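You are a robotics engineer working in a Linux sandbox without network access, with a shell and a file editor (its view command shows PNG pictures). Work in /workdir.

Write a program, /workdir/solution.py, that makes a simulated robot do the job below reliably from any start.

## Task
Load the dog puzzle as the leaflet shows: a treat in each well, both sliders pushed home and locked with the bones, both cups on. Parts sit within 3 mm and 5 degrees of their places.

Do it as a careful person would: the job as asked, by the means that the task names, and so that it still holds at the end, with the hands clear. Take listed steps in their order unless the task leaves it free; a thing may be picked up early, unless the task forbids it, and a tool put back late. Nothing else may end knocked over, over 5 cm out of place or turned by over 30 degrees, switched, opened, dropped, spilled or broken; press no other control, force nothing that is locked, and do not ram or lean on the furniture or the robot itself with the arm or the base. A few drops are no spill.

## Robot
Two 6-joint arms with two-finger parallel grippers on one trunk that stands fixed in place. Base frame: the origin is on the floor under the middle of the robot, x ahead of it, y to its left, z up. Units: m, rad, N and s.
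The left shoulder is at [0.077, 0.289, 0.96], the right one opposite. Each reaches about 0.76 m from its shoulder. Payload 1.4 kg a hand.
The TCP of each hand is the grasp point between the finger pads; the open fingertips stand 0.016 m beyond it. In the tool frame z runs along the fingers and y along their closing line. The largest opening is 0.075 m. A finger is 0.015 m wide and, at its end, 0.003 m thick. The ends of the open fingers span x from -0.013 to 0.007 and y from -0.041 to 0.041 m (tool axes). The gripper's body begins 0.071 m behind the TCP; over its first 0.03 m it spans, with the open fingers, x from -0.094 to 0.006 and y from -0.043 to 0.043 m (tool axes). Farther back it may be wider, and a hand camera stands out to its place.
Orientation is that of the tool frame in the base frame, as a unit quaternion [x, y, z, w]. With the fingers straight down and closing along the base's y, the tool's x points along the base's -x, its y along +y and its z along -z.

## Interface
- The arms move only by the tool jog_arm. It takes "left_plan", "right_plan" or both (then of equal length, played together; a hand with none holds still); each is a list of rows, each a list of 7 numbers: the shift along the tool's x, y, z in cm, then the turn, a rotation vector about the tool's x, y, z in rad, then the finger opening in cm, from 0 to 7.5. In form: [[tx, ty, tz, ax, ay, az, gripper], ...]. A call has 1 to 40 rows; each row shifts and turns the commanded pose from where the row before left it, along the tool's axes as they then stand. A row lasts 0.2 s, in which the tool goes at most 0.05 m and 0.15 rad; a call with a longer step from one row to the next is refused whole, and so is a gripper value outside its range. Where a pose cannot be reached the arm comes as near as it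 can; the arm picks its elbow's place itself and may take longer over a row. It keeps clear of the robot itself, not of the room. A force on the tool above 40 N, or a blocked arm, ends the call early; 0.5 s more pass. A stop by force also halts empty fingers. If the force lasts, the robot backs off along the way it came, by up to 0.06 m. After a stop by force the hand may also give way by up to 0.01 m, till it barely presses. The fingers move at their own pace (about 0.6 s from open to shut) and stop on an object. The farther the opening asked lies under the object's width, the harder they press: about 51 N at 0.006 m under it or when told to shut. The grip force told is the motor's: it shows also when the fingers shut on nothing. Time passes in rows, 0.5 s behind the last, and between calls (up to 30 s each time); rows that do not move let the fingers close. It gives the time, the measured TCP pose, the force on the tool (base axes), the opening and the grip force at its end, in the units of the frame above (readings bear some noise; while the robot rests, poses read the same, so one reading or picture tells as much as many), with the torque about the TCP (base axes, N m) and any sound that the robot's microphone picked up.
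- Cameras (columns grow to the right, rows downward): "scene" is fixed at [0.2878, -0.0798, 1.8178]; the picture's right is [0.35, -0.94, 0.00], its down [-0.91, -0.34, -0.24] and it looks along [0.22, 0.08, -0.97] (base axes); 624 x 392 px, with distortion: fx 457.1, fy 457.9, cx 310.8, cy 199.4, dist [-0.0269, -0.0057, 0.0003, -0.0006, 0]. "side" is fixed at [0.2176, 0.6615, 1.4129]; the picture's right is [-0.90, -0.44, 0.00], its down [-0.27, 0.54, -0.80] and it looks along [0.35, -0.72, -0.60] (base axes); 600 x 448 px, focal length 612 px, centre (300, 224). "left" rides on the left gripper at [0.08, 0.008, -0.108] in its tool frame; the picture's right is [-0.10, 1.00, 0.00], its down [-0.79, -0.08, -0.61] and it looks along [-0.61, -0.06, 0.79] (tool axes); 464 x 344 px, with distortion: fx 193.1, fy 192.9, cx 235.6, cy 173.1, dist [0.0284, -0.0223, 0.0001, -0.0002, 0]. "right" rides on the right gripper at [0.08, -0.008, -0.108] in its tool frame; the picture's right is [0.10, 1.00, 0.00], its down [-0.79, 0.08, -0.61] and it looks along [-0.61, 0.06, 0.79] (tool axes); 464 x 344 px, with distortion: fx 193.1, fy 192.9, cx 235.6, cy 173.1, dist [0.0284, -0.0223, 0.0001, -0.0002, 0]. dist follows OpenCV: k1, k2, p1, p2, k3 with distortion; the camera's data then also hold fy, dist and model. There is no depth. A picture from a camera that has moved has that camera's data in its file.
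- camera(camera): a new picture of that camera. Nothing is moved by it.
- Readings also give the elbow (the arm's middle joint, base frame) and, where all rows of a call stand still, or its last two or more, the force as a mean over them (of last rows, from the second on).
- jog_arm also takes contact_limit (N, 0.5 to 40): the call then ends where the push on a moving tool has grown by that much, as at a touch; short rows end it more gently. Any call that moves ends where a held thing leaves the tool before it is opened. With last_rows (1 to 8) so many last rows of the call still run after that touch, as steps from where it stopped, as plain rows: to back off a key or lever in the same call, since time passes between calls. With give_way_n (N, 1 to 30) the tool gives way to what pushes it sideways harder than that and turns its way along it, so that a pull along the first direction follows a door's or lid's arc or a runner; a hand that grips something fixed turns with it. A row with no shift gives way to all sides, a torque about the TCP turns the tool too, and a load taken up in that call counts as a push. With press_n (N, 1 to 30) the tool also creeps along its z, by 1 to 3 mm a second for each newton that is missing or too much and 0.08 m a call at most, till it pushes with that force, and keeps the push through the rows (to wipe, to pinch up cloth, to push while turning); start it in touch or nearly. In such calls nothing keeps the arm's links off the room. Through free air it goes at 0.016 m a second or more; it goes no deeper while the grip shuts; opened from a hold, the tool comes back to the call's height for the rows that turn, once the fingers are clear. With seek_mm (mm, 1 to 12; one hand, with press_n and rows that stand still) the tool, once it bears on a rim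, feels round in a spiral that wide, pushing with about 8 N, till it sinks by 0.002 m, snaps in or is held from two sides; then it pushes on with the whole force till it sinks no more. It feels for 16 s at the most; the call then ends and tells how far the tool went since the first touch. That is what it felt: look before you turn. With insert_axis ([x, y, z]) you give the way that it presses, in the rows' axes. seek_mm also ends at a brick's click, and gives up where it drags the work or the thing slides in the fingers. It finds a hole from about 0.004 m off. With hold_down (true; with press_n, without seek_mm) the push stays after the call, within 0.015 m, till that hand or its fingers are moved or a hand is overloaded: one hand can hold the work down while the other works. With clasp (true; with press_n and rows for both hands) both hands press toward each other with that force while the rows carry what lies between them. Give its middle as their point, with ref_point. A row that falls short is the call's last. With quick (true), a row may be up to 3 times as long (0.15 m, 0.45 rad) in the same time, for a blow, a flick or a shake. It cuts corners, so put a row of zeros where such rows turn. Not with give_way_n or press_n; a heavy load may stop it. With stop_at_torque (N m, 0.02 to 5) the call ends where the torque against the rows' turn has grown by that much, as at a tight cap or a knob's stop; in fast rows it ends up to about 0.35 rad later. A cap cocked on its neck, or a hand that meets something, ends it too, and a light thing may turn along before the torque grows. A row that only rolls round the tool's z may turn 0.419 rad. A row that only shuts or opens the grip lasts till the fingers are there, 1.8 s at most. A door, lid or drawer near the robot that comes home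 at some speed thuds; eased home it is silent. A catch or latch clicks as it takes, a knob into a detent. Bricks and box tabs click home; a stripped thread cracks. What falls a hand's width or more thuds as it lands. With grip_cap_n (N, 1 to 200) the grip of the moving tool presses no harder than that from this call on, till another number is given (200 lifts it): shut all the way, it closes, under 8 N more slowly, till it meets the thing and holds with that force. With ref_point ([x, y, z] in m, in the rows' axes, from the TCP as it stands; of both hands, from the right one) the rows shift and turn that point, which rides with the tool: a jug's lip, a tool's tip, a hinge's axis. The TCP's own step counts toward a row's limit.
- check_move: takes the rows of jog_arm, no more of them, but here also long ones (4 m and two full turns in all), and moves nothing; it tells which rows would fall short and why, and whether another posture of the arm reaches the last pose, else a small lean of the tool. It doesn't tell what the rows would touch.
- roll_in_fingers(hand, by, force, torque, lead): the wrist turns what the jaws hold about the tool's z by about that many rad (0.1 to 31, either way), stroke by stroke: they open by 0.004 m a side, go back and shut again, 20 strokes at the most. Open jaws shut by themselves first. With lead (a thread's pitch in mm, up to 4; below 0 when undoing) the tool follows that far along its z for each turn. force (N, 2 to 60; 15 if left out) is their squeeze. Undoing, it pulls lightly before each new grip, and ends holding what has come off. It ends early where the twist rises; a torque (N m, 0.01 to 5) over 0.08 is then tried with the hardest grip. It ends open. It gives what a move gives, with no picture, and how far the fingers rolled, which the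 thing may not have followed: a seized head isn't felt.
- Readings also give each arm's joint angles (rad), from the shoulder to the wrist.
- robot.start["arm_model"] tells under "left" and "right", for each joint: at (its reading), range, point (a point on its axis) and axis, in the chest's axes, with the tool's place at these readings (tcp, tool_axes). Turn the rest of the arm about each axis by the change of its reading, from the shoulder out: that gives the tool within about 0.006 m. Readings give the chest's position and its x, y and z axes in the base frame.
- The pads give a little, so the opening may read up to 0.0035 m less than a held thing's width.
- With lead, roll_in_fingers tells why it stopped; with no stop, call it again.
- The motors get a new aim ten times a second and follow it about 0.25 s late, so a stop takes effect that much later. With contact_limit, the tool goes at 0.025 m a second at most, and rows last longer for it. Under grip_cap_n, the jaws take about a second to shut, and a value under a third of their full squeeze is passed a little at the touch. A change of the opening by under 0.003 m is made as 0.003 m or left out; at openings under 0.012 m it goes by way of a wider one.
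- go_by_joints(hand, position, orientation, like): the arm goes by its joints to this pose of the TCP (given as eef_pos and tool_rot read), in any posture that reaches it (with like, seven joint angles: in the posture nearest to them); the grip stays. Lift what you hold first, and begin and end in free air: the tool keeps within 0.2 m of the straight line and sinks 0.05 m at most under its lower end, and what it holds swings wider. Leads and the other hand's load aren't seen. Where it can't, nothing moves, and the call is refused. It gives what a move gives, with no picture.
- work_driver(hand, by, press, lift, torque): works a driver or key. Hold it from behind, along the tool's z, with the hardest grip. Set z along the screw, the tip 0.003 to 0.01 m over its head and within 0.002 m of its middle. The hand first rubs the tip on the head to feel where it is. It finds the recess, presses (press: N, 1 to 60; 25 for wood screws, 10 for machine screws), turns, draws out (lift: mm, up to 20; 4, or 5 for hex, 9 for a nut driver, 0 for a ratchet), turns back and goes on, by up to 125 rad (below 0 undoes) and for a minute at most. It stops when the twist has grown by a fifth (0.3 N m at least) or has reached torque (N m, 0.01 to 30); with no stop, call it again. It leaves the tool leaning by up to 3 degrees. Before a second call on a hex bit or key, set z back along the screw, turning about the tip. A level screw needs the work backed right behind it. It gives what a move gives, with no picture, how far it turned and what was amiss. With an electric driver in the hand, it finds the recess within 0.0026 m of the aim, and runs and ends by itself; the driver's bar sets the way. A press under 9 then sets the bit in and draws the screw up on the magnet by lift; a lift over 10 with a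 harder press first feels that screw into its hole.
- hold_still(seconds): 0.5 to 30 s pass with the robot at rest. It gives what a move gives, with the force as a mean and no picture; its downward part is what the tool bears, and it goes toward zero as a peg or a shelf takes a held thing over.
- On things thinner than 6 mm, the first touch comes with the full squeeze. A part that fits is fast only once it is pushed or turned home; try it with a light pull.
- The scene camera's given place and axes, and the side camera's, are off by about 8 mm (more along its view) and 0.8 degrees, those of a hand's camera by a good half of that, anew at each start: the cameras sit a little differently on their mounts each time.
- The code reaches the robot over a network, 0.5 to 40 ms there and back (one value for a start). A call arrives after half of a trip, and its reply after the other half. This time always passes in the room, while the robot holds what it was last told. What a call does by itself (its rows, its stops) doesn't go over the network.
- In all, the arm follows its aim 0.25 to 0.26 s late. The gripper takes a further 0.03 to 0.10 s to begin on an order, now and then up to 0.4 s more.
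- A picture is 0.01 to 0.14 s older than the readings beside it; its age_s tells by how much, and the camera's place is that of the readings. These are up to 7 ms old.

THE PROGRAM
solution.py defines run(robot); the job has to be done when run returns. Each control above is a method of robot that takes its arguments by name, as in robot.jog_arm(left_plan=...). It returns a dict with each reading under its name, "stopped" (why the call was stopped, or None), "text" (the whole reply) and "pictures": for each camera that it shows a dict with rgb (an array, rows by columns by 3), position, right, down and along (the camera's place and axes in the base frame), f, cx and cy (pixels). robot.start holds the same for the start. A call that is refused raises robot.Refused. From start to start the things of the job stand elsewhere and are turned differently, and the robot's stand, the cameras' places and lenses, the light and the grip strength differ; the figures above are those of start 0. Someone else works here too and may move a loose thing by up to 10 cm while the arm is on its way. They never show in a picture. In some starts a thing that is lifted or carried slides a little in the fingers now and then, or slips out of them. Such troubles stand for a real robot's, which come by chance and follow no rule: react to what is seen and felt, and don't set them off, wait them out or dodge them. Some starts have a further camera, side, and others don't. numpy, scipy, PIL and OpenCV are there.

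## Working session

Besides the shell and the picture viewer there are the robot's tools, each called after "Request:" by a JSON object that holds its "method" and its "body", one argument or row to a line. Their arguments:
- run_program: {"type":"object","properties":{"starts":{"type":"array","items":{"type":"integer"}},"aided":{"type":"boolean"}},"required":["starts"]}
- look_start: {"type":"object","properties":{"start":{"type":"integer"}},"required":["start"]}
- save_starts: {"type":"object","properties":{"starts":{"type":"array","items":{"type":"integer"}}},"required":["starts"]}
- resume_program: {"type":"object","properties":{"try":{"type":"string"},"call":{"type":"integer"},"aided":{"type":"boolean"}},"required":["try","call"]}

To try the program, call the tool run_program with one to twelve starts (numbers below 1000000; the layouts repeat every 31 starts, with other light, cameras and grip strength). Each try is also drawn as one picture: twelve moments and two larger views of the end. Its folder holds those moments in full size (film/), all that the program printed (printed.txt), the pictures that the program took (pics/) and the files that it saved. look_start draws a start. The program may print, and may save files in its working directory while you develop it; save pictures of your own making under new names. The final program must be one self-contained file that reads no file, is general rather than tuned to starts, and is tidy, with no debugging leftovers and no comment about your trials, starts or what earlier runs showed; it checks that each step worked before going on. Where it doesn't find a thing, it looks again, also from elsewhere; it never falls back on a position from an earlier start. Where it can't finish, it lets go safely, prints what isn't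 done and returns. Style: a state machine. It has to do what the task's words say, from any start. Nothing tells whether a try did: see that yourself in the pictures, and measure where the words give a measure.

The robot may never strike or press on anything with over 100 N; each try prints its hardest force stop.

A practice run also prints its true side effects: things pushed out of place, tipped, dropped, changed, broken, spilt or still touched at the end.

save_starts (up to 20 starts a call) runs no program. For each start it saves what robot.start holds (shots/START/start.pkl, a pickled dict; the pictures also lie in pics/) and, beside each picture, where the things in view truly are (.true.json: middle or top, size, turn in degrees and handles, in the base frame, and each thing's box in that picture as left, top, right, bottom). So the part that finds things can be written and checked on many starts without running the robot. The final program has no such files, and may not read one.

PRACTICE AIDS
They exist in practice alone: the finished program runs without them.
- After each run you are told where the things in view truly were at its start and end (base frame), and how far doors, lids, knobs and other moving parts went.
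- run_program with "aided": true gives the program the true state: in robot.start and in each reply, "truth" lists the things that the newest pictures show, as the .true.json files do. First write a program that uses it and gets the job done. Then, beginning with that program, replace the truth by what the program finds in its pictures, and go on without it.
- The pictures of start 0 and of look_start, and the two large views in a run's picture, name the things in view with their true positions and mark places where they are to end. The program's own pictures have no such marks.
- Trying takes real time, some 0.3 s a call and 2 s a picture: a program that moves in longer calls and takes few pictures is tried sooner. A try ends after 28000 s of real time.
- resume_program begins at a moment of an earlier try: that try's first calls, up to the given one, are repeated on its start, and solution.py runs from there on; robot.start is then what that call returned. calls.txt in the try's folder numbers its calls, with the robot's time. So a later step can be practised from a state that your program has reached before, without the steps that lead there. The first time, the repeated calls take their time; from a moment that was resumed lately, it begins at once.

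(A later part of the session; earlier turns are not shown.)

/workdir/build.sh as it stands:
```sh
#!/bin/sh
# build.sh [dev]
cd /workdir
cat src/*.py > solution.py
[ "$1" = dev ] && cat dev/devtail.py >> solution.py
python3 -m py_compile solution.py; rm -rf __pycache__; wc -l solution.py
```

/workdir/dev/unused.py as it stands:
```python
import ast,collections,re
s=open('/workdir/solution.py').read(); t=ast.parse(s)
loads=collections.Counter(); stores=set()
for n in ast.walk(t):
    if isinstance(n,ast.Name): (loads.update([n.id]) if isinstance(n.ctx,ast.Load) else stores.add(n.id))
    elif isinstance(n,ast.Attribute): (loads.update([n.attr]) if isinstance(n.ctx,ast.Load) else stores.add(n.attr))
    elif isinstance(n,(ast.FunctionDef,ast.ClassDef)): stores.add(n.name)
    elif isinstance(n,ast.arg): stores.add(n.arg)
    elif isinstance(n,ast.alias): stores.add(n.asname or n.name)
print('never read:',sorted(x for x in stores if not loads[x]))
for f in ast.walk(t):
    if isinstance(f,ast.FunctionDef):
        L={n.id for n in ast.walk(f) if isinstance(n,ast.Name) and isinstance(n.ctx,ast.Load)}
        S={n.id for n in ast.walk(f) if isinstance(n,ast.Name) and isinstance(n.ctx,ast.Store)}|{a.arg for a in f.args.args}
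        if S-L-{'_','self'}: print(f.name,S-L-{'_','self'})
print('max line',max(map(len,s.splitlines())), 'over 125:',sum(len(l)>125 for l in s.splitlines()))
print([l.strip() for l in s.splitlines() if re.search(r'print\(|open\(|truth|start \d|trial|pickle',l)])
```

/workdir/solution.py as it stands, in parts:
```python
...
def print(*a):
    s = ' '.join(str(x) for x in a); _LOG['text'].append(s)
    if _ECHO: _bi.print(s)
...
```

```bash
cd /workdir; diff -rq bak/src_034 src; grep -c "_BLIND" dev/devtail.py; ./build.sh dev; echo "_BLIND = {}" >> solution.py; tail -3 solution.py | cut -c1-120; ls runs | tail -4
```

```text
Files bak/src_034/60_world.py and src/60_world.py differ
Files bak/src_034/70_plan.py and src/70_plan.py differ
Files bak/src_034/80_job.py and src/80_job.py differ
3
2374 solution.py
            open('log.txt', 'w').write('\n'.join(_LOG['text'])); _pk.dump(_LOG, open('log.pkl', 'wb'))
            _bi.print('\n'.join(t for t in _LOG['text'] if t.startswith(('END', 'Not', 'The', 'Trace')) or 'early' in t)
_BLIND = {}
035_start1054
036_start1007
036_start1038
037_start1007
```

Request:
{"method": "run_program", "body": {
  "starts": [46,35,39],
  "aided": true
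}}

```text
start 46: the program ran to its end; ended at 1225 s after 597 calls; force stops 0; side effects: none; picture: runs/038_start46/film.png
truly, at the start (base frame, m): dog puzzle board middle [0.47, 0.083, 0.757], turned -174.0 degrees; liver treat middle [0.447, -0.145, 0.75], turned -45.0 degrees; liver treat middle [0.431, -0.204, 0.75], turned -90.0 degrees; liver treat middle [0.431, -0.256, 0.75], turned -90.0 degrees; liver treat middle [0.329, -0.211, 0.746], turned 98.0 degrees; puzzle slider middle [0.505, -0.155, 0.757], turned 85.0 degrees; puzzle cup middle [0.582, -0.159, 0.766], turned 7.0 degrees; locking bone middle [0.487, -0.23, 0.765], turned -90.0 degrees; puzzle slider middle [0.499, -0.298, 0.757], turned -90.0 degrees; puzzle cup middle [0.571, -0.29, 0.766], turned -90.0 degrees; locking bone middle [0.638, -0.224, 0.761], turned -97.0 degrees; puzzle parts tray middle [0.505, -0.23, 0.746], turned -90.0 degrees
truly, at the end (base frame, m): dog puzzle board middle [0.47, 0.083, 0.757], turned -174.0 degrees; liver treat middle [0.363, 0.026, 0.755], turned 92.0 degrees; liver treat middle [0.552, 0.141, 0.766], turned -3.0 degrees; liver treat middle [0.586, 0.05, 0.755], turned -92.0 degrees; liver treat middle [0.377, 0.122, 0.766], turned 74.0 degrees; puzzle slider middle [0.587, 0.049, 0.777], turned -174.0 degrees; puzzle cup middle [0.553, 0.14, 0.79], turned -136.0 degrees; locking bone middle [0.402, 0.031, 0.77], turned 5.0 degrees; puzzle slider middle [0.362, 0.025, 0.777], turned -174.0 degrees; puzzle cup middle [0.378, 0.122, 0.79], turned -23.0 degrees; locking bone middle [0.548, 0.045, 0.77], turned 7.0 degrees; small yellow t-shirt middle [0.562, 0.441, 0.774], its own corners (two of the hem, then the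 upper outer ends) [[0.562, 0.372, 0.742], [0.562, 0.429, 0.741], [0.656, 0.47, 0.741], [0.48, 0.382, 0.745]], the middle of its top edge [0.567, 0.532, 0.741], 21% lying open; puzzle parts tray middle [0.505, -0.23, 0.746], turned -90.0 degrees
The puzzle is loaded.
END truth OK t1 t1 t1 t1 s0/0 s1/0 b0/1 b1/-1 c1/0 c1/0
END cpu 77s clock 1225.0 calls 597 pics 179

start 35: the program ran to its end; ended at 1245 s after 595 calls; force stops 0; side effects: none; picture: runs/038_start35/film.png
truly, at the start (base frame, m): dog puzzle board middle [0.422, 0.229, 0.757], turned 168.0 degrees; liver treat middle [0.407, 0.009, 0.75], turned 79.0 degrees; liver treat middle [0.448, -0.02, 0.75], turned 58.0 degrees; liver treat middle [0.428, -0.121, 0.75], turned -110.0 degrees; liver treat middle [0.374, -0.065, 0.746], turned 28.0 degrees; puzzle slider middle [0.499, -0.012, 0.757], turned -90.0 degrees; puzzle cup middle [0.571, -0.02, 0.766], turned -90.0 degrees; locking bone middle [0.487, -0.08, 0.765], turned -90.0 degrees; puzzle slider middle [0.499, -0.148, 0.757], turned -90.0 degrees; puzzle cup middle [0.571, -0.14, 0.766], turned -90.0 degrees; locking bone middle [0.56, -0.08, 0.765], turned -90.0 degrees; puzzle parts tray middle [0.505, -0.08, 0.746], turned -90.0 degrees; dog puzzle leaflet middle [0.762, 0.088, 0.873], turned -95.0 degrees
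truly, at the end (base frame, m): dog puzzle board middle [0.422, 0.229, 0.757], turned 168.0 degrees; liver treat middle [0.346, 0.295, 0.766], turned 108.0 degrees; liver treat middle [0.518, 0.258, 0.766], turned 87.0 degrees; liver treat middle [0.304, 0.206, 0.755], turned -132.0 degrees; liver treat middle [0.522, 0.161, 0.755], turned 96.0 degrees; puzzle slider middle [0.302, 0.206, 0.777], turned 168.0 degrees; puzzle cup middle [0.52, 0.259, 0.79], turned -62.0 degrees; locking bone middle [0.484, 0.168, 0.77], turned -12.0 degrees; puzzle slider middle [0.524, 0.16, 0.777], turned -12.0 degrees; puzzle cup middle [0.346, 0.293, 0.79], turned -62.0 degrees; locking bone middle [0.341, 0.198, 0.77], turned -11.0 degrees; small yellow t-shirt middle [0.562, 0.591, 0.774], its own corners (two of the hem, then the upper outer ends) [[0.562, 0.522, 0.742], [0.562, 0.579, 0.741], [0.656, 0.62, 0.741], [0.48, 0.532, 0.745]], the middle of its top edge [0.567, 0.682, 0.741], 21% lying open
insert ended early: the slot is not under the cup
The puzzle is loaded.
END truth OK t1 t0 t2 t0 s1/0 s1/0 b1/0 b1/1 c2/0 c1/0
END cpu 192s clock 1244.5 calls 595 pics 183

start 39: the program ran to its end; ended at 1338 s after 654 calls; force stops 0; side effects: none; picture: runs/038_start39/film.png
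truly, at the start (base frame, m): dog puzzle board middle [0.473, 0.136, 0.757], turned -88.0 degrees; liver treat middle [0.431, -0.102, 0.75], turned -90.0 degrees; liver treat middle [0.431, -0.154, 0.75], turned -90.0 degrees; liver treat middle [0.431, -0.206, 0.75], turned -90.0 degrees; liver treat middle [0.307, -0.093, 0.746], turned -87.0 degrees; puzzle slider middle [0.499, -0.112, 0.757], turned -90.0 degrees; puzzle cup middle [0.571, -0.12, 0.766], turned -90.0 degrees; locking bone middle [0.487, -0.18, 0.765], turned -90.0 degrees; puzzle slider middle [0.499, -0.248, 0.757], turned -90.0 degrees; puzzle cup middle [0.562, -0.249, 0.766], turned 5.0 degrees; locking bone middle [0.643, -0.158, 0.761], turned 111.0 degrees; puzzle parts tray middle [0.505, -0.18, 0.746], turned -90.0 degrees
truly, at the end (base frame, m): dog puzzle board middle [0.473, 0.136, 0.757], turned -88.0 degrees; liver treat middle [0.429, 0.046, 0.766], turned -79.0 degrees; liver treat middle [0.516, 0.25, 0.755], turned -28.0 degrees; liver treat middle [0.524, 0.025, 0.755], turned -98.0 degrees; liver treat middle [0.423, 0.221, 0.766], turned -134.0 degrees; puzzle slider middle [0.522, 0.025, 0.777], turned 92.0 degrees; puzzle cup middle [0.424, 0.222, 0.79], turned -7.0 degrees; locking bone middle [0.517, 0.211, 0.77], turned 92.0 degrees; puzzle slider middle [0.517, 0.25, 0.777], turned 92.0 degrees; puzzle cup middle [0.427, 0.048, 0.79], turned 107.0 degrees; locking bone middle [0.522, 0.064, 0.77], turned 89.0 degrees; small yellow t-shirt middle [0.562, 0.491, 0.774], its own corners (two of the hem, then the upper outer ends) [[0.562, 0.422, 0.742], [0.562, 0.479, 0.741], [0.656, 0.52, 0.741], [0.48, 0.432, 0.745]], the middle of its top edge [0.567, 0.582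, 0.741], 21% lying open; puzzle parts tray middle [0.505, -0.18, 0.746], turned -90.0 degrees
The puzzle is loaded.
END truth OK t1 t2 t1 t1 s2/0 s1/0 b1/0 b0/-3 c2/0 c2/0
END cpu 96s clock 1337.9 calls 654 pics 202
```

```bash
cd /workdir; for s in 46 35 39; do grep BLINDED runs/038_start$s/log.txt | sort | uniq -c | awk '{printf "%s ", $1}'; echo; done; grep -n -B14 -A22 "insert ended early" runs/038_start35/log.txt | cut -c1-150; ./build.sh; python3 dev/unused.py; awk 'length>130' solution.py | wc -l; grep -n "print(" solution.py; head -24 solution.py
```

```text
1 1 1 1 3 2 1 3 1 2 1 1 1 
1 1 2 1 1 1 1 1 1 2 1 1 1 1 
6 1 1 1 1 1 5 1 1 1 1 1 
870-    held 139 m0.72 n1 [ 0.1  0.3 -0.   0.1 -0.1 -0.2] off [ 0.2 -0.3  0.1 -1.6  1.1  5.6]
871-[164] call 524 t=1121 LIFT
872-    move l to [335.9 295.3 855.2] err [-1.3  1.1  0.1] 0.43deg F [-1.6, 0.0, -2.8] op 20.5
873-    pic 525 board 189 0.68 jump 0.09deg 0.4mm
874-    held 141 m0.74 n1 [-0.1 -0.2  0.  -0.1  0.1  0.1]
875-[165] call 526 t=1123 CARRY
876-    move l to [337.8 296.  852.1] err [-1.   0.1  0.5] 0.14deg F [-0.6, 0.5, -0.7] op 20.5
877-    pic 527 board 181 0.66 jump 0.05deg 0.2mm
878-    held 139 m0.73 n1 [ 0.  0.  0. -0.  0. -0.]
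879-    to right cup
880-[166] call 528 t=1126 INSERT
881-    move l to [339.  298.2 828.7] err [-0.1 -0.9  0.1] 0.12deg F [-0.4, 0.3, -0.6] op 20.5
882-    pic 529 no board (85 0.39)
883-    held 142 m0.76 n1 [ 0.1 -0.  -0.  -0.   0.1  0.1] off [-1.2  6.5 -0.1 -3.6 -1.1 14.1]
884:insert ended early: the slot is not under the cup
885-[167] call 530 t=1128 RECOVER
886-[168] call 530 t=1128 LIFT
887-    move l to [338.9 297.3 857.7] err [-1.1  1.7 -0.8] 0.23deg F [0.1, 0.9, -1.0] op 20.5
888-    pic 531 board 115 0.42 jump 0.16deg 0.8mm
889-    held 139 m0.72 n1 [ 0.   0.   0.  -0.1 -0.   0.1]
890-[169] call 532 t=1130 CARRY
891-    move l to [509.6 260.8 852.2] err [-1.   1.4 -0.8] 0.26deg F [-2.4, 0.4, 0.3] op 20.5
892-    pic 534 board 286 0.84 jump 0.10deg 0.5mm
893-    held 144 m0.78 n1 [-0.1  0.1 -0.   0.1 -0.  -0.2]
894-    BLINDED ('left cup', False)
895-    move l to [508.4 262.3 855.2] err [0.4 0.  1.4] 0.15deg F [2.8, -0.5, 0.7] op 20.5
896-    move l to [455.7 215.6 914. ] err [ 0.1  0.6 -2.2] 0.28deg F [1.7, -0.2, -0.1] op 20.5
897-    pic 537 board 342 0.92 jump 0.08deg 0.2mm
898-[170] call 538 t=1141 CARRY
899-    move l to [338.7 297.2 852. ] err [-0.1 -0.4  1.4] 0.44deg F [1.2, -0.3, 0.1] op 20.5
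900-    pic 539 board 182 0.52 jump 0.07deg 0.2mm
901-    held 150 m0.75 n1 [-0.  0.  0.  0.  0. -0.]
902-    to right cup
903-[171] call 540 t=1145 INSERT
904-    move l to [340.2 295.2 829.2] err [ 0.1 -1.1 -0.8] 0.18deg F [-4.7, 1.9, 0.3] op 20.5
905-    pic 541 board 118 0.46 jump 0.16deg 0.5mm
906-    held 151 m0.80 n1 [-0. -0.  0.  0. -0. -0.] off [ 6.2  0.9 -0.1 -0.3  1.1 13.7]
2164 solution.py
never read: ['_', 'approach', 'calibrate', 'choose', 'finish', 'inspect', 'lift', 'push', 'recover', 'review', 'search', 'survey']
face_seen {'ray'}
max line 129 over 125: 4
['print(f"{state.name.lower()} ended early: {trouble}")', 'print("Not done: " + ", ".join(missing) if missing else "The puzzle is loaded.")']
0
1665:                print(f"{state.name.lower()} ended early: {trouble}")
2159:        print("Not done: " + ", ".join(missing) if missing else "The puzzle is loaded.")
"""Loads the dog puzzle in the leaflet's order: treats, sliders, bones, cups.

The scene camera tells roughly what lies where. The hands' cameras then fit models of the board and the parts to
edges in their pictures, which also shows how far the soft arms are from their readings. A state machine (Job) takes
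one part at a time, sets it into its place, looks at the result and puts right what is amiss.
"""
from collections import Counter
from contextlib import suppress
from dataclasses import dataclass
from enum import Enum, auto
from itertools import product

import cv2
import numpy as np
from numpy.linalg import LinAlgError, inv, norm
from scipy.spatial import ConvexHull, QhullError
from scipy.spatial.transform import Rotation

MM = 0.001
DEG = np.pi / 180
UP = np.array([0.0, 0.0, 1.0])
TABLE_Z = 0.740
```

```bash
cd /workdir; cp -r src bak/src_039; cp solution.py bak/solution_039.py; cat dev/judge.py; head -2 dev/end035.txt
```

```text
"""judge.py FILE: rows 'start | board x y yaw | t x y z; s x y z yaw; b ...; c ...' (mm, deg) -> offsets from the homes."""
import sys, numpy as np
H={'t':[(s*112,46,755) for s in(1,-1)]+[(s*87.9,-48.2,766) for s in(1,-1)],'s':[(s*112.8,46,777) for s in(1,-1)],
   'b':[(s*73.5,46,770) for s in(1,-1)],'c':[(s*87.9,-48.2,790) for s in(1,-1)]}
for row in open(sys.argv[1]):
    if not row.strip(): continue
    n,b,ps=row.split('|'); bx,by,a=map(float,b.split()); c,s=np.cos(np.radians(a)),np.sin(np.radians(a)); out=[]; used=set(); worst=0; ok=True
    for p in sorted(ps.split(';'),key=lambda p:'tsbc'.index(p.split()[0])):
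        k,*v=p.split(); v=list(map(float,v)); dx,dy=v[0]-bx,v[1]-by; q=np.array([c*dx+s*dy,-s*dx+c*dy])
        i=min(range(len(H[k])),key=lambda i:np.hypot(*(q-H[k][i][:2]))); d=np.hypot(*(q-H[k][i][:2])); used.add((k,i))
        yaw=abs((v[3]-a+90)%180-90) if len(v)>3 else 0
        good=d<=3 and abs(v[2]-H[k][i][2])<=1 and yaw<=5; ok&=good; worst=max(worst,d)
        out.append(f'{k}{d:.1f}'+(f'/{yaw:.0f}' if len(v)>3 else '')+('' if good else '!'))
    print(n,'OK ' if ok and len(used)==10 else 'BAD',f'worst {worst:.1f}',' '.join(out))
1025|481 286 -90|t 432 197 766;t 527 398 755;t 526 174 755;t 433 374 766;s 526 173 777 -90;c 434 374 790;b 528 359 770 -89;s 528 399 777 90;c 432 200 790;b 526 212 770 -91
1026|464 188 -86|t 502 303 755;t 423 97 766;t 411 272 766;t 518 81 755;s 519 78 777 -86;c 422 97 790;b 505 264 770 -86;s 502 303 777 94;c 410 271 790;b 515 118 770 94
```

Request:
{"method": "run_program", "body": {
  "starts": [1055,1056,1057,1058,1059,1060,1061,1062,1063,1064,1065,1069]
}}

```text
start 1055: the program ran to its end; ended at 909 s after 465 calls; force stops 0; side effects: none; picture: runs/039_start1055/film.png
truly, at the start (base frame, m): dog puzzle board middle [0.467, 0.189, 0.757], turned -98.0 degrees; liver treat middle [0.45, -0.039, 0.75], turned -110.0 degrees; liver treat middle [0.431, -0.104, 0.75], turned -90.0 degrees; liver treat middle [0.411, -0.147, 0.75], turned 27.0 degrees; liver treat middle [0.351, -0.072, 0.746], turned 84.0 degrees; puzzle slider middle [0.499, -0.062, 0.757], turned -90.0 degrees; puzzle cup middle [0.571, -0.07, 0.766], turned -90.0 degrees; locking bone middle [0.487, -0.13, 0.765], turned -90.0 degrees; puzzle slider middle [0.499, -0.198, 0.757], turned -90.0 degrees; puzzle cup middle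 [0.661, -0.198, 0.762], turned -11.0 degrees; locking bone middle [0.639, -0.126, 0.761], turned 115.0 degrees; puzzle parts tray middle [0.505, -0.13, 0.746], turned -90.0 degrees
truly, at the end (base frame, m): dog puzzle board middle [0.467, 0.189, 0.757], turned -98.0 degrees; liver treat middle [0.432, 0.283, 0.766], turned -67.0 degrees; liver treat middle [0.528, 0.295, 0.755], turned -37.0 degrees; liver treat middle [0.498, 0.072, 0.755], turned 89.0 degrees; liver treat middle [0.408, 0.109, 0.766], turned 97.0 degrees; puzzle slider middle [0.498, 0.071, 0.777], turned -98.0 degrees; puzzle cup middle [0.409, 0.109, 0.79], turned -57.0 degrees; locking bone middle [0.502, 0.11, 0.77], turned 83.0 degrees; puzzle slider middle [0.528, 0.295, 0.777], turned 82.0 degrees; puzzle cup middle [0.432, 0.283, 0.79], turned 83.0 degrees; locking bone middle [0.523, 0.256, 0.77], turned -98.0 degrees; small yellow t-shirt middle [0.562, 0.541, 0.774], its own corners (two of the hem, then the upper outer ends) [[0.562, 0.472, 0.742], [0.562, 0.529, 0.741], [0.656, 0.57, 0.741], [0.48, 0.482, 0.745]], the middle of its top edge [0.567, 0.632, 0.741], 21% lying open; puzzle parts tray middle [0.505, -0.13, 0.746], turned -90.0 degrees
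The puzzle is loaded.

start 1056: the program ran to its end; ended at 758 s after 389 calls; force stops 0; side effects: none; picture: runs/039_start1056/film.png
truly, at the start (base frame, m): dog puzzle board middle [0.481, 0.286, 0.757], turned -90.0 degrees; liver treat middle [0.431, 0.048, 0.75], turned -90.0 degrees; liver treat middle [0.431, -0.004, 0.75], turned -90.0 degrees; liver treat middle [0.431, -0.056, 0.75], turned -90.0 degrees; liver treat middle [0.31, 0.021, 0.746], turned 49.0 degrees; puzzle slider middle [0.499, 0.038, 0.757], turned -90.0 degrees; puzzle cup middle [0.571, 0.03, 0.766], turned -90.0 degrees; locking bone middle [0.487, -0.03, 0.765], turned -90.0 degrees; puzzle slider middle [0.499, -0.098, 0.757], turned -90.0 degrees; puzzle cup middle [0.571, -0.09, 0.766], turned -90.0 degrees; locking bone middle [0.664, -0.103, 0.761], turned 126.0 degrees; puzzle parts tray middle [0.505, -0.03, 0.746], turned -90.0 degrees; dog puzzle leaflet middle [0.754, 0.157, 0.873], turned -89.0 degrees
truly, at the end (base frame, m): dog puzzle board middle [0.481, 0.286, 0.757], turned -90.0 degrees; liver treat middle [0.432, 0.2, 0.766], turned -110.0 degrees; liver treat middle [0.527, 0.399, 0.755], turned -71.0 degrees; liver treat middle [0.527, 0.175, 0.755], turned -79.0 degrees; liver treat middle [0.432, 0.375, 0.766], turned 108.0 degrees; puzzle slider middle [0.527, 0.173, 0.777], turned -90.0 degrees; puzzle cup middle [0.434, 0.374, 0.79], turned -51.0 degrees; locking bone middle [0.527, 0.359, 0.77], turned -90.0 degrees; puzzle slider middle [0.528, 0.399, 0.777], turned 90.0 degrees; puzzle cup middle [0.433, 0.197, 0.79], turned -22.0 degrees; locking bone middle [0.526, 0.212, 0.77], turned -90.0 degrees; small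 yellow t-shirt middle [0.562, 0.641, 0.774], its own corners (two of the hem, then the upper outer ends) [[0.562, 0.572, 0.742], [0.562, 0.629, 0.741], [0.656, 0.67, 0.741], [0.48, 0.582, 0.745]], the middle of its top edge [0.567, 0.732, 0.741], 21% lying open
The puzzle is loaded.

start 1057: the program ran to its end; ended at 816 s after 412 calls; force stops 0; side effects: none; picture: runs/039_start1057/film.png
truly, at the start (base frame, m): dog puzzle board middle [0.464, 0.188, 0.757], turned -86.0 degrees; liver treat middle [0.406, -0.06, 0.75], turned 157.0 degrees; liver treat middle [0.431, -0.104, 0.75], turned -90.0 degrees; liver treat middle [0.431, -0.156, 0.75], turned -90.0 degrees; liver treat middle [0.449, -0.237, 0.75], turned -165.0 degrees; puzzle slider middle [0.499, -0.062, 0.757], turned -90.0 degrees; puzzle cup middle [0.571, -0.07, 0.766], turned -90.0 degrees; locking bone middle [0.493, -0.135, 0.765], turned -37.0 degrees; puzzle slider middle [0.499, -0.198, 0.757], turned -90.0 degrees; puzzle cup middle [0.667, -0.199, 0.762], turned -178.0 degrees; locking bone middle [0.58, -0.212, 0.765], turned -64.0 degrees; puzzle parts tray middle [0.505, -0.13, 0.746], turned -90.0 degrees
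truly, at the end (base frame, m): dog puzzle board middle [0.464, 0.188, 0.757], turned -86.0 degrees; liver treat middle [0.501, 0.304, 0.755], turned 161.0 degrees; liver treat middle [0.41, 0.273, 0.766], turned -46.0 degrees; liver treat middle [0.423, 0.096, 0.766], turned -65.0 degrees; liver treat middle [0.519, 0.079, 0.755], turned -170.0 degrees; puzzle slider middle [0.519, 0.078, 0.777], turned -86.0 degrees; puzzle cup middle [0.422, 0.097, 0.79], turned -65.0 degrees; locking bone middle [0.505, 0.265, 0.77], turned -86.0 degrees; puzzle slider middle [0.503, 0.304, 0.777], turned 94.0 degrees; puzzle cup middle [0.409, 0.271, 0.79], turned -104.0 degrees; locking bone middle [0.515, 0.117, 0.77], turned 94.0 degrees; small yellow t-shirt middle [0.562, 0.541, 0.774], its own corners (two of the hem, then the upper outer ends) [[0.562, 0.472, 0.742], [0.562, 0.529, 0.741], [0.656, 0.57, 0.741], [0.48, 0.482, 0.745]], the middle of its top edge [0.567, 0.632, 0.741], 21% lying open; puzzle parts tray middle [0.505, -0.13, 0.746], turned -90.0 degrees
The puzzle is loaded.

start 1058: the program ran to its end; ended at 775 s after 400 calls; force stops 0; side effects: none; picture: runs/039_start1058/film.png
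truly, at the start (base frame, m): dog puzzle board middle [0.422, 0.229, 0.757], turned 168.0 degrees; liver treat middle [0.407, 0.009, 0.75], turned 79.0 degrees; liver treat middle [0.448, -0.02, 0.75], turned 58.0 degrees; liver treat middle [0.428, -0.121, 0.75], turned -110.0 degrees; liver treat middle [0.374, -0.065, 0.746], turned 28.0 degrees; puzzle slider middle [0.499, -0.012, 0.757], turned -90.0 degrees; puzzle cup middle [0.571, -0.02, 0.766], turned -90.0 degrees; locking bone middle [0.487, -0.08, 0.765], turned -90.0 degrees; puzzle slider middle [0.499, -0.148, 0.757], turned -90.0 degrees; puzzle cup middle [0.571, -0.14, 0.766], turned -90.0 degrees; locking bone middle [0.56, -0.08, 0.765], turned -90.0 degrees; puzzle parts tray middle [0.505, -0.08, 0.746], turned -90.0 degrees
truly, at the end (base frame, m): dog puzzle board middle [0.422, 0.229, 0.757], turned 168.0 degrees; liver treat middle [0.518, 0.258, 0.766], turned 107.0 degrees; liver treat middle [0.346, 0.293, 0.766], turned 26.0 degrees; liver treat middle [0.523, 0.162, 0.755], turned -11.0 degrees; liver treat middle [0.302, 0.206, 0.755], turned -54.0 degrees; puzzle slider middle [0.524, 0.161, 0.777], turned -12.0 degrees; puzzle cup middle [0.519, 0.256, 0.79], turned -61.0 degrees; locking bone middle [0.485, 0.168, 0.77], turned -12.0 degrees; puzzle slider middle [0.302, 0.206, 0.777], turned -12.0 degrees; puzzle cup middle [0.346, 0.293, 0.79], turned -11.0 degrees; locking bone middle [0.341, 0.199, 0.77], turned -11.0 degrees; small yellow t-shirt middle [0.562, 0.591, 0.774], its own corners (two of the hem, then the upper outer ends) [[0.562, 0.522, 0.742], [0.562, 0.579, 0.741], [0.656, 0.62, 0.741], [0.48, 0.532, 0.745]], the middle of its top edge [0.567, 0.682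, 0.741], 21% lying open
The puzzle is loaded.

start 1059: the program ran to its end; ended at 955 s after 493 calls; force stops 0; side effects: none; picture: runs/039_start1059/film.png
truly, at the start (base frame, m): dog puzzle board middle [0.49, 0.235, 0.757], turned -90.0 degrees; liver treat middle [0.431, -0.002, 0.75], turned -90.0 degrees; liver treat middle [0.431, -0.054, 0.75], turned -90.0 degrees; liver treat middle [0.405, -0.094, 0.75], turned -57.0 degrees; liver treat middle [0.31, -0.204, 0.746], turned 22.0 degrees; puzzle slider middle [0.486, -0.008, 0.757], turned -87.0 degrees; puzzle cup middle [0.571, -0.02, 0.766], turned -90.0 degrees; locking bone middle [0.487, -0.08, 0.765], turned -90.0 degrees; puzzle slider middle [0.499, -0.148, 0.757], turned -90.0 degrees; puzzle cup middle [0.677, -0.149, 0.762], turned -178.0 degrees; locking bone middle [0.562, -0.148, 0.765], turned -135.0 degrees; puzzle parts tray middle [0.505, -0.08, 0.746], turned -90.0 degrees
truly, at the end (base frame, m): dog puzzle board middle [0.49, 0.235, 0.757], turned -90.0 degrees; liver treat middle [0.442, 0.323, 0.766], turned -50.0 degrees; liver treat middle [0.443, 0.147, 0.766], turned -71.0 degrees; liver treat middle [0.536, 0.124, 0.755], turned -78.0 degrees; liver treat middle [0.538, 0.347, 0.755], turned 151.0 degrees; puzzle slider middle [0.537, 0.122, 0.777], turned -90.0 degrees; puzzle cup middle [0.443, 0.148, 0.79], turned -71.0 degrees; locking bone middle [0.536, 0.309, 0.77], turned 90.0 degrees; puzzle slider middle [0.537, 0.348, 0.777], turned 90.0 degrees; puzzle cup middle [0.443, 0.324, 0.79], turned -89.0 degrees; locking bone middle [0.536, 0.162, 0.77], turned -90.0 degrees; small yellow t-shirt middle [0.562, 0.591, 0.774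], its own corners (two of the hem, then the upper outer ends) [[0.562, 0.522, 0.742], [0.562, 0.579, 0.741], [0.656, 0.62, 0.741], [0.48, 0.532, 0.745]], the middle of its top edge [0.567, 0.682, 0.741], 21% lying open
The puzzle is loaded.

start 1060: the program ran to its end; ended at 849 s after 421 calls; force stops 0; side effects: none; picture: runs/039_start1060/film.png
truly, at the start (base frame, m): dog puzzle board middle [0.433, 0.183, 0.757], turned 99.0 degrees; liver treat middle [0.431, -0.052, 0.75], turned -90.0 degrees; liver treat middle [0.431, -0.104, 0.75], turned -90.0 degrees; liver treat middle [0.431, -0.156, 0.75], turned -90.0 degrees; liver treat middle [0.334, -0.07, 0.746], turned -74.0 degrees; puzzle slider middle [0.499, -0.062, 0.757], turned -90.0 degrees; puzzle cup middle [0.571, -0.07, 0.766], turned -90.0 degrees; locking bone middle [0.487, -0.13, 0.765], turned -90.0 degrees; puzzle slider middle [0.499, -0.198, 0.757], turned -90.0 degrees; puzzle cup middle [0.571, -0.19, 0.766], turned -90.0 degrees; locking bone middle [0.641, -0.098, 0.761], turned -55.0 degrees; puzzle parts tray middle [0.505, -0.13, 0.746], turned -90.0 degrees
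truly, at the end (base frame, m): dog puzzle board middle [0.433, 0.183, 0.757], turned 99.0 degrees; liver treat middle [0.496, 0.105, 0.766], turned -68.0 degrees; liver treat middle [0.467, 0.277, 0.766], turned 38.0 degrees; liver treat middle [0.405, 0.065, 0.755], turned -81.0 degrees; liver treat middle [0.368, 0.287, 0.755], turned -35.0 degrees; puzzle slider middle [0.406, 0.064, 0.777], turned -81.0 degrees; puzzle cup middle [0.495, 0.103, 0.79], turned -31.0 degrees; locking bone middle [0.4, 0.103, 0.77], turned -81.0 degrees; puzzle slider middle [0.37, 0.287, 0.777], turned -81.0 degrees; puzzle cup middle [0.467, 0.277, 0.79], turned -1.0 degrees; locking bone middle [0.376, 0.248, 0.77], turned 100.0 degrees; small yellow t-shirt middle [0.562, 0.541, 0.774], its own corners (two of the hem, then the upper outer ends) [[0.562, 0.472, 0.742], [0.562, 0.529, 0.741], [0.656, 0.57, 0.741], [0.48, 0.482, 0.745]], the middle of its top edge [0.567, 0.632, 0.741], 21% lying open; puzzle parts tray middle [0.505, -0.13, 0.746], turned -90.0 degrees
grasp ended early: something is under the hand
The puzzle is loaded.

start 1061: the program ran to its end; ended at 822 s after 415 calls; force stops 0; side effects: none; picture: runs/039_start1061/film.png
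truly, at the start (base frame, m): dog puzzle board middle [0.481, 0.191, 0.757], turned 0.0 degrees; liver treat middle [0.431, -0.052, 0.75], turned -90.0 degrees; liver treat middle [0.431, -0.104, 0.75], turned -90.0 degrees; liver treat middle [0.431, -0.156, 0.75], turned -90.0 degrees; liver treat middle [0.374, -0.032, 0.746], turned -49.0 degrees; puzzle slider middle [0.499, -0.062, 0.757], turned -90.0 degrees; puzzle cup middle [0.571, -0.07, 0.766], turned -90.0 degrees; locking bone middle [0.487, -0.13, 0.765], turned -90.0 degrees; puzzle slider middle [0.499, -0.198, 0.757], turned -90.0 degrees; puzzle cup middle [0.576, -0.146, 0.766], turned -2.0 degrees; locking bone middle [0.638, -0.127, 0.761], turned -65.0 degrees; puzzle parts tray middle [0.505, -0.13, 0.746], turned -90.0 degrees
truly, at the end (base frame, m): dog puzzle board middle [0.481, 0.191, 0.757], turned 0.0 degrees; liver treat middle [0.394, 0.143, 0.766], turned -70.0 degrees; liver treat middle [0.57, 0.142, 0.766], turned -60.0 degrees; liver treat middle [0.594, 0.234, 0.755], turned -110.0 degrees; liver treat middle [0.37, 0.237, 0.755], turned -118.0 degrees; puzzle slider middle [0.594, 0.235, 0.777], turned 0.0 degrees; puzzle cup middle [0.569, 0.142, 0.79], turned -30.0 degrees; locking bone middle [0.407, 0.237, 0.77], turned -1.0 degrees; puzzle slider middle [0.368, 0.237, 0.777], turned 0.0 degrees; puzzle cup middle [0.394, 0.144, 0.79], turned 39.0 degrees; locking bone middle [0.554, 0.236, 0.77], turned 0.0 degrees; small yellow t-shirt middle [0.562, 0.541, 0.774], its own corners (two of the hem, then the upper outer ends) [[0.562, 0.472, 0.742], [0.562, 0.529, 0.741], [0.656, 0.57, 0.741], [0.48, 0.482, 0.745]], the middle of its top edge [0.567, 0.632, 0.741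], 21% lying open; puzzle parts tray middle [0.505, -0.13, 0.746], turned -90.0 degrees
The puzzle is loaded.

start 1062: the program ran to its end; ended at 807 s after 405 calls; force stops 0; side effects: none; picture: runs/039_start1062/film.png
truly, at the start (base frame, m): dog puzzle board middle [0.473, 0.136, 0.757], turned -88.0 degrees; liver treat middle [0.431, -0.102, 0.75], turned -90.0 degrees; liver treat middle [0.431, -0.154, 0.75], turned -90.0 degrees; liver treat middle [0.431, -0.206, 0.75], turned -90.0 degrees; liver treat middle [0.307, -0.093, 0.746], turned -87.0 degrees; puzzle slider middle [0.499, -0.112, 0.757], turned -90.0 degrees; puzzle cup middle [0.571, -0.12, 0.766], turned -90.0 degrees; locking bone middle [0.487, -0.18, 0.765], turned -90.0 degrees; puzzle slider middle [0.499, -0.248, 0.757], turned -90.0 degrees; puzzle cup middle [0.562, -0.249, 0.766], turned 5.0 degrees; locking bone middle [0.643, -0.158, 0.761], turned 111.0 degrees; puzzle parts tray middle [0.505, -0.18, 0.746], turned -90.0 degrees
truly, at the end (base frame, m): dog puzzle board middle [0.473, 0.136, 0.757], turned -88.0 degrees; liver treat middle [0.516, 0.249, 0.755], turned -51.0 degrees; liver treat middle [0.429, 0.047, 0.766], turned -69.0 degrees; liver treat middle [0.524, 0.025, 0.755], turned -71.0 degrees; liver treat middle [0.422, 0.223, 0.766], turned -116.0 degrees; puzzle slider middle [0.524, 0.025, 0.777], turned -88.0 degrees; puzzle cup middle [0.423, 0.222, 0.79], turned -29.0 degrees; locking bone middle [0.517, 0.211, 0.77], turned -88.0 degrees; puzzle slider middle [0.516, 0.25, 0.777], turned -88.0 degrees; puzzle cup middle [0.429, 0.046, 0.79], turned 26.0 degrees; locking bone middle [0.522, 0.064, 0.77], turned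 92.0 degrees; small yellow t-shirt middle [0.562, 0.491, 0.774], its own corners (two of the hem, then the upper outer ends) [[0.562, 0.422, 0.742], [0.562, 0.479, 0.741], [0.656, 0.52, 0.741], [0.48, 0.432, 0.745]], the middle of its top edge [0.567, 0.582, 0.741], 21% lying open; puzzle parts tray middle [0.505, -0.18, 0.746], turned -90.0 degrees
The puzzle is loaded.

start 1063: the program ran to its end; ended at 878 s after 437 calls; force stops 0; side effects: none; picture: runs/039_start1063/film.png
truly, at the start (base frame, m): dog puzzle board middle [0.478, 0.088, 0.757], turned -84.0 degrees; liver treat middle [0.432, -0.164, 0.75], turned 73.0 degrees; liver treat middle [0.431, -0.204, 0.75], turned -90.0 degrees; liver treat middle [0.422, -0.265, 0.75], turned -72.0 degrees; liver treat middle [0.346, -0.23, 0.746], turned 173.0 degrees; puzzle slider middle [0.499, -0.162, 0.757], turned -90.0 degrees; puzzle cup middle [0.666, -0.305, 0.762], turned 126.0 degrees; locking bone middle [0.487, -0.23, 0.765], turned -90.0 degrees; puzzle slider middle [0.499, -0.298, 0.757], turned -90.0 degrees; puzzle cup middle [0.571, -0.29, 0.766], turned -90.0 degrees; locking bone middle [0.599, -0.206, 0.765], turned 159.0 degrees; puzzle parts tray middle [0.505, -0.23, 0.746], turned -90.0 degrees
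truly, at the end (base frame, m): dog puzzle board middle [0.478, 0.088, 0.757], turned -84.0 degrees; liver treat middle [0.511, 0.203, 0.755], turned 119.0 degrees; liver treat middle [0.537, -0.017, 0.755], turned -114.0 degrees; liver treat middle [0.439, -0.006, 0.766], turned -7.0 degrees; liver treat middle [0.421, 0.169, 0.766], turned -122.0 degrees; puzzle slider middle [0.511, 0.205, 0.777], turned -84.0 degrees; puzzle cup middle [0.421, 0.17, 0.79], turned -168.0 degrees; locking bone middle [0.532, 0.02, 0.77], turned -83.0 degrees; puzzle slider middle [0.535, -0.019, 0.777], turned -84.0 degrees; puzzle cup middle [0.439, -0.004, 0.79], turned -24.0 degrees; locking bone middle [0.515, 0.166, 0.77], turned -83.0 degrees; small yellow t-shirt middle [0.562, 0.441, 0.774], its own corners (two of the hem, then the upper outer ends) [[0.562, 0.372, 0.742], [0.562, 0.429, 0.741], [0.656, 0.47, 0.741], [0.48, 0.382, 0.745]], the middle of its top edge [0.567, 0.532, 0.741], 21% lying open; puzzle parts tray middle [0.505, -0.23, 0.746], turned -90.0 degrees
The puzzle is loaded.

start 1064: the program ran to its end; ended at 814 s after 426 calls; force stops 0; side effects: none; picture: runs/039_start1064/film.png
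truly, at the start (base frame, m): dog puzzle board middle [0.49, 0.285, 0.757], turned -90.0 degrees; liver treat middle [0.444, 0.049, 0.75], turned -148.0 degrees; liver treat middle [0.431, -0.004, 0.75], turned -90.0 degrees; liver treat middle [0.431, -0.056, 0.75], turned -90.0 degrees; liver treat middle [0.322, -0.065, 0.746], turned 119.0 degrees; puzzle slider middle [0.499, 0.038, 0.757], turned -90.0 degrees; puzzle cup middle [0.587, 0.044, 0.766], turned 145.0 degrees; locking bone middle [0.487, -0.03, 0.765], turned -90.0 degrees; puzzle slider middle [0.499, -0.098, 0.757], turned -90.0 degrees; puzzle cup middle [0.571, -0.09, 0.766], turned -90.0 degrees; locking bone middle [0.674, -0.065, 0.761], turned 108.0 degrees; puzzle parts tray middle [0.505, -0.03, 0.746], turned -90.0 degrees
truly, at the end (base frame, m): dog puzzle board middle [0.49, 0.285, 0.757], turned -90.0 degrees; liver treat middle [0.441, 0.373, 0.766], turned -159.0 degrees; liver treat middle [0.536, 0.397, 0.755], turned -61.0 degrees; liver treat middle [0.535, 0.174, 0.755], turned -49.0 degrees; liver treat middle [0.442, 0.197, 0.766], turned 89.0 degrees; puzzle slider middle [0.537, 0.172, 0.777], turned -90.0 degrees; puzzle cup middle [0.442, 0.372, 0.79], turned -175.0 degrees; locking bone middle [0.536, 0.211, 0.77], turned -90.0 degrees; puzzle slider middle [0.537, 0.398, 0.777], turned 90.0 degrees; puzzle cup middle [0.441, 0.196, 0.79], turned -29.0 degrees; locking bone middle [0.536, 0.359, 0.77], turned -89.0 degrees; small yellow t-shirt middle [0.562, 0.641, 0.774], its own corners (two of the hem, then the upper outer ends) [[0.562, 0.572, 0.742], [0.562, 0.629, 0.741], [0.656, 0.67, 0.741], [0.48, 0.582, 0.745]], the middle of its top edge [0.567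, 0.732, 0.741], 21% lying open
The puzzle is loaded.

start 1065: the program ran to its end; ended at 874 s after 424 calls; force stops 0; side effects: none; picture: runs/039_start1065/film.png
truly, at the start (base frame, m): dog puzzle board middle [0.472, 0.188, 0.757], turned -87.0 degrees; liver treat middle [0.413, -0.039, 0.75], turned 132.0 degrees; liver treat middle [0.412, -0.11, 0.75], turned 108.0 degrees; liver treat middle [0.431, -0.156, 0.75], turned -90.0 degrees; liver treat middle [0.299, -0.184, 0.746], turned -79.0 degrees; puzzle slider middle [0.499, -0.062, 0.757], turned -90.0 degrees; puzzle cup middle [0.571, -0.07, 0.766], turned -90.0 degrees; locking bone middle [0.525, -0.129, 0.765], turned -173.0 degrees; puzzle slider middle [0.499, -0.198, 0.757], turned -90.0 degrees; puzzle cup middle [0.659, -0.209, 0.762], turned -126.0 degrees; locking bone middle [0.634, -0.096, 0.761], turned -173.0 degrees; puzzle parts tray middle [0.505, -0.13, 0.746], turned -90.0 degrees
truly, at the end (base frame, m): dog puzzle board middle [0.472, 0.188, 0.757], turned -87.0 degrees; liver treat middle [0.427, 0.098, 0.766], turned 114.0 degrees; liver treat middle [0.524, 0.078, 0.755], turned 99.0 degrees; liver treat middle [0.514, 0.302, 0.755], turned -27.0 degrees; liver treat middle [0.419, 0.273, 0.766], turned -27.0 degrees; puzzle slider middle [0.524, 0.077, 0.777], turned -87.0 degrees; puzzle cup middle [0.428, 0.099, 0.79], turned -67.0 degrees; locking bone middle [0.514, 0.264, 0.77], turned -87.0 degrees; puzzle slider middle [0.513, 0.303, 0.777], turned 93.0 degrees; puzzle cup middle [0.419, 0.272, 0.79], turned -14.0 degrees; locking bone middle [0.521, 0.116, 0.77], turned -88.0 degrees; small yellow t-shirt middle [0.562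, 0.541, 0.774], its own corners (two of the hem, then the upper outer ends) [[0.562, 0.472, 0.742], [0.562, 0.529, 0.741], [0.656, 0.57, 0.741], [0.48, 0.482, 0.745]], the middle of its top edge [0.567, 0.632, 0.741], 21% lying open; puzzle parts tray middle [0.505, -0.13, 0.746], turned -90.0 degrees
The puzzle is loaded.

start 1069: the program ran to its end; ended at 976 s after 505 calls; force stops 0; side effects: none; picture: runs/039_start1069/film.png
truly, at the start (base frame, m): dog puzzle board middle [0.47, 0.083, 0.757], turned -174.0 degrees; liver treat middle [0.447, -0.145, 0.75], turned -45.0 degrees; liver treat middle [0.431, -0.204, 0.75], turned -90.0 degrees; liver treat middle [0.431, -0.256, 0.75], turned -90.0 degrees; liver treat middle [0.329, -0.211, 0.746], turned 98.0 degrees; puzzle slider middle [0.505, -0.155, 0.757], turned 85.0 degrees; puzzle cup middle [0.582, -0.159, 0.766], turned 7.0 degrees; locking bone middle [0.487, -0.23, 0.765], turned -90.0 degrees; puzzle slider middle [0.499, -0.298, 0.757], turned -90.0 degrees; puzzle cup middle [0.571, -0.29, 0.766], turned -90.0 degrees; locking bone middle [0.638, -0.224, 0.761], turned -97.0 degrees; puzzle parts tray middle [0.505, -0.23, 0.746], turned -90.0 degrees
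truly, at the end (base frame, m): dog puzzle board middle [0.47, 0.083, 0.757], turned -174.0 degrees; liver treat middle [0.363, 0.026, 0.755], turned 81.0 degrees; liver treat middle [0.587, 0.05, 0.755], turned -14.0 degrees; liver treat middle [0.553, 0.14, 0.766], turned -24.0 degrees; liver treat middle [0.377, 0.122, 0.766], turned 14.0 degrees; puzzle slider middle [0.587, 0.05, 0.777], turned -174.0 degrees; puzzle cup middle [0.551, 0.139, 0.79], turned 96.0 degrees; locking bone middle [0.401, 0.03, 0.77], turned 6.0 degrees; puzzle slider middle [0.362, 0.026, 0.777], turned 6.0 degrees; puzzle cup middle [0.378, 0.122, 0.79], turned 26.0 degrees; locking bone middle [0.548, 0.045, 0.77], turned 6.0 degrees; small yellow t-shirt middle [0.562, 0.441, 0.774], its own corners (two of the hem, then the upper outer ends) [[0.562, 0.372, 0.742], [0.562, 0.429, 0.741], [0.656, 0.47, 0.741], [0.48, 0.382, 0.745]], the middle of its top edge [0.567, 0.532, 0.741], 21% lying open; puzzle parts tray middle [0.505, -0.23, 0.746], turned -90.0 degrees
The puzzle is loaded.
```

```bash
cd /workdir; cat > dev/end039.txt <<'E'
1055|467 189 -98|t 432 283 766;t 528 295 755;t 498 72 755;t 408 109 766;s 498 71 777 -98;c 409 109 790;b 502 110 770 83;s 528 295 777 82;c 432 283 790;b 523 256 770 -98
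1056|481 286 -90|t 432 200 766;t 527 399 755;t 527 175 755;t 432 375 766;s 527 173 777 -90;c 434 374 790;b 527 359 770 -90;s 528 399 777 90;c 433 197 790;b 526 212 770 -90
1057|464 188 -86|t 501 304 755;t 410 273 766;t 423 96 766;t 519 79 755;s 519 78 777 -86;c 422 97 790;b 505 265 770 -86;s 503 304 777 94;c 409 271 790;b 515 117 770 94
1058|422 229 168|t 518 258 766;t 346 293 766;t 523 162 755;t 302 206 755;s 524 161 777 -12;c 519 256 790;b 485 168 770 -12;s 302 206 777 -12;c 346 293 790;b 341 199 770 -11
1059|490 235 -90|t 442 323 766;t 443 147 766;t 536 124 755;t 538 347 755;s 537 122 777 -90;c 443 148 790;b 536 309 770 90;s 537 348 777 90;c 443 324 790;b 536 162 770 -90
1060|433 183 99|t 496 105 766;t 467 277 766;t 405 65 755;t 368 287 755;s 406 64 777 -81;c 495 103 790;b 400 103 770 -81;s 370 287 777 -81;c 467 277 790;b 376 248 770 100
1061|481 191 0|t 394 143 766;t 570 142 766;t 594 234 755;t 370 237 755;s 594 235 777 0;c 569 142 790;b 407 237 770 -1;s 368 237 777 0;c 394 144 790;b 554 236 770 0
1062|473 136 -88|t 516 249 755;t 429 47 766;t 524 25 755;t 422 223 766;s 524 25 777 -88;c 423 222 790;b 517 211 770 -88;s 516 250 777 -88;c 429 46 790;b 522 64 770 92
1063|478 88 -84|t 511 203 755;t 537 -17 755;t 439 -6 766;t 421 169 766;s 511 205 777 -84;c 421 170 790;b 532 20 770 -83;s 535 -19 777 -84;c 439 -4 790;b 515 166 770 -83
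1064|490 285 -90|t 441 373 766;t 536 397 755;t 535 174 755;t 442 197 766;s 537 172 777 -90;c 442 372 790;b 536 211 770 -90;s 537 398 777 90;c 441 196 790;b 536 359 770 -89
1065|472 188 -87|t 427 98 766;t 524 78 755;t 514 302 755;t 419 273 766;s 524 77 777 -87;c 428 99 790;b 514 264 770 -87;s 513 303 777 93;c 419 272 790;b 521 116 770 -88
1069|470 83 -174|t 363 26 755;t 587 50 755;t 553 140 766;t 377 122 766;s 587 50 777 -174;c 551 139 790;b 401 30 770 6;s 362 26 777 6;c 378 122 790;b 548 45 770 6
E
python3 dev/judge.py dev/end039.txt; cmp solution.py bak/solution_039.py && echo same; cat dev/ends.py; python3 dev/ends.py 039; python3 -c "
import cv2; print(cv2.imread('/workdir/v/ends.png').shape)"
```

```text
1055 OK  worst 2.0 t0.6 t1.5 t1.1 t1.0 s1.2/0 s0.7/0 b0.4/1 b0.7/0 c2.0 c0.6
1056 OK  worst 2.1 t2.1 t1.0 t1.0 t1.4 s0.2/0 s1.0/0 b0.5/0 b1.1/0 c1.2 c1.1
1057 OK  worst 1.5 t1.5 t0.7 t1.3 t1.4 s1.4/0 s1.0/0 b0.5/0 b0.9/0 c0.1 c1.5
1058 OK  worst 2.1 t0.1 t1.4 t1.6 t1.6 s1.3/0 s1.5/0 b1.0/0 b0.5/1 c2.1 c1.4
1059 OK  worst 2.0 t0.2 t1.2 t1.0 t2.0 s1.0/0 s1.0/0 b0.5/0 b0.5/0 c1.5 c1.6
1060 OK  worst 2.1 t2.1 t0.4 t0.2 t2.1 s0.9/0 s0.2/0 b1.0/0 b0.4/1 c1.0 c0.4
1061 BAD worst 3.2 t0.9 t1.4 t3.2! t1.0 s2.0/0 s0.2/0 b0.5/1 b1.1/0 c0.8 c1.5
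1062 OK  worst 1.3 t1.1 t1.2 t1.3 t0.9 s1.1/0 s1.0/0 b0.6/0 b0.5/0 c1.2 c1.2
1063 OK  worst 2.2 t1.6 t2.2 t1.6 t1.4 s1.0/0 s0.7/0 b0.6/1 b1.1/1 c0.4 c0.5
1064 OK  worst 1.4 t0.8 t0.0 t1.4 t0.2 s1.0/0 s1.0/0 b0.5/0 b0.5/1 c0.9 c1.4
1065 OK  worst 1.9 t1.5 t0.6 t1.9 t0.4 s0.8/0 s1.0/0 b0.2/0 b1.3/1 c1.4 c1.3
1069 OK  worst 1.8 t0.6 t1.3 t0.6 t0.6 s1.0/0 s0.8/0 b0.8/0 b0.1/0 c1.8 c0.5
same
import cv2,glob,sys,numpy as np
ims=[]
for d in sorted(glob.glob(f'/workdir/runs/{sys.argv[1]}_*')):
    im=cv2.imread(sorted(glob.glob(d+'/film/11_*'))[0]); b,g,r=[im[...,k].astype(int) for k in range(3)]
    m=((g-r>25)&(b-r>20)).astype(np.uint8); n,l,st,c=cv2.connectedComponentsWithStats(cv2.morphologyEx(m,cv2.MORPH_CLOSE,np.ones((7,7))))
    x,y=c[1+st[1:,4].argmax()]; k=320/190
    im=cv2.warpAffine(im,np.array([[k,0,160-k*x],[0,k,160-k*y]]),(320,320),flags=cv2.INTER_CUBIC)
    cv2.putText(im,d.split('start')[1],(4,18),0,.6,(255,255,255),2); ims.append(im)
ims+=[0*ims[0]]*(-len(ims)%4)
cv2.imwrite('/workdir/v/ends.png',np.vstack([np.hstack(ims[k:k+4]) for k in range(0,len(ims),4)]))
(960, 1280, 3)
```

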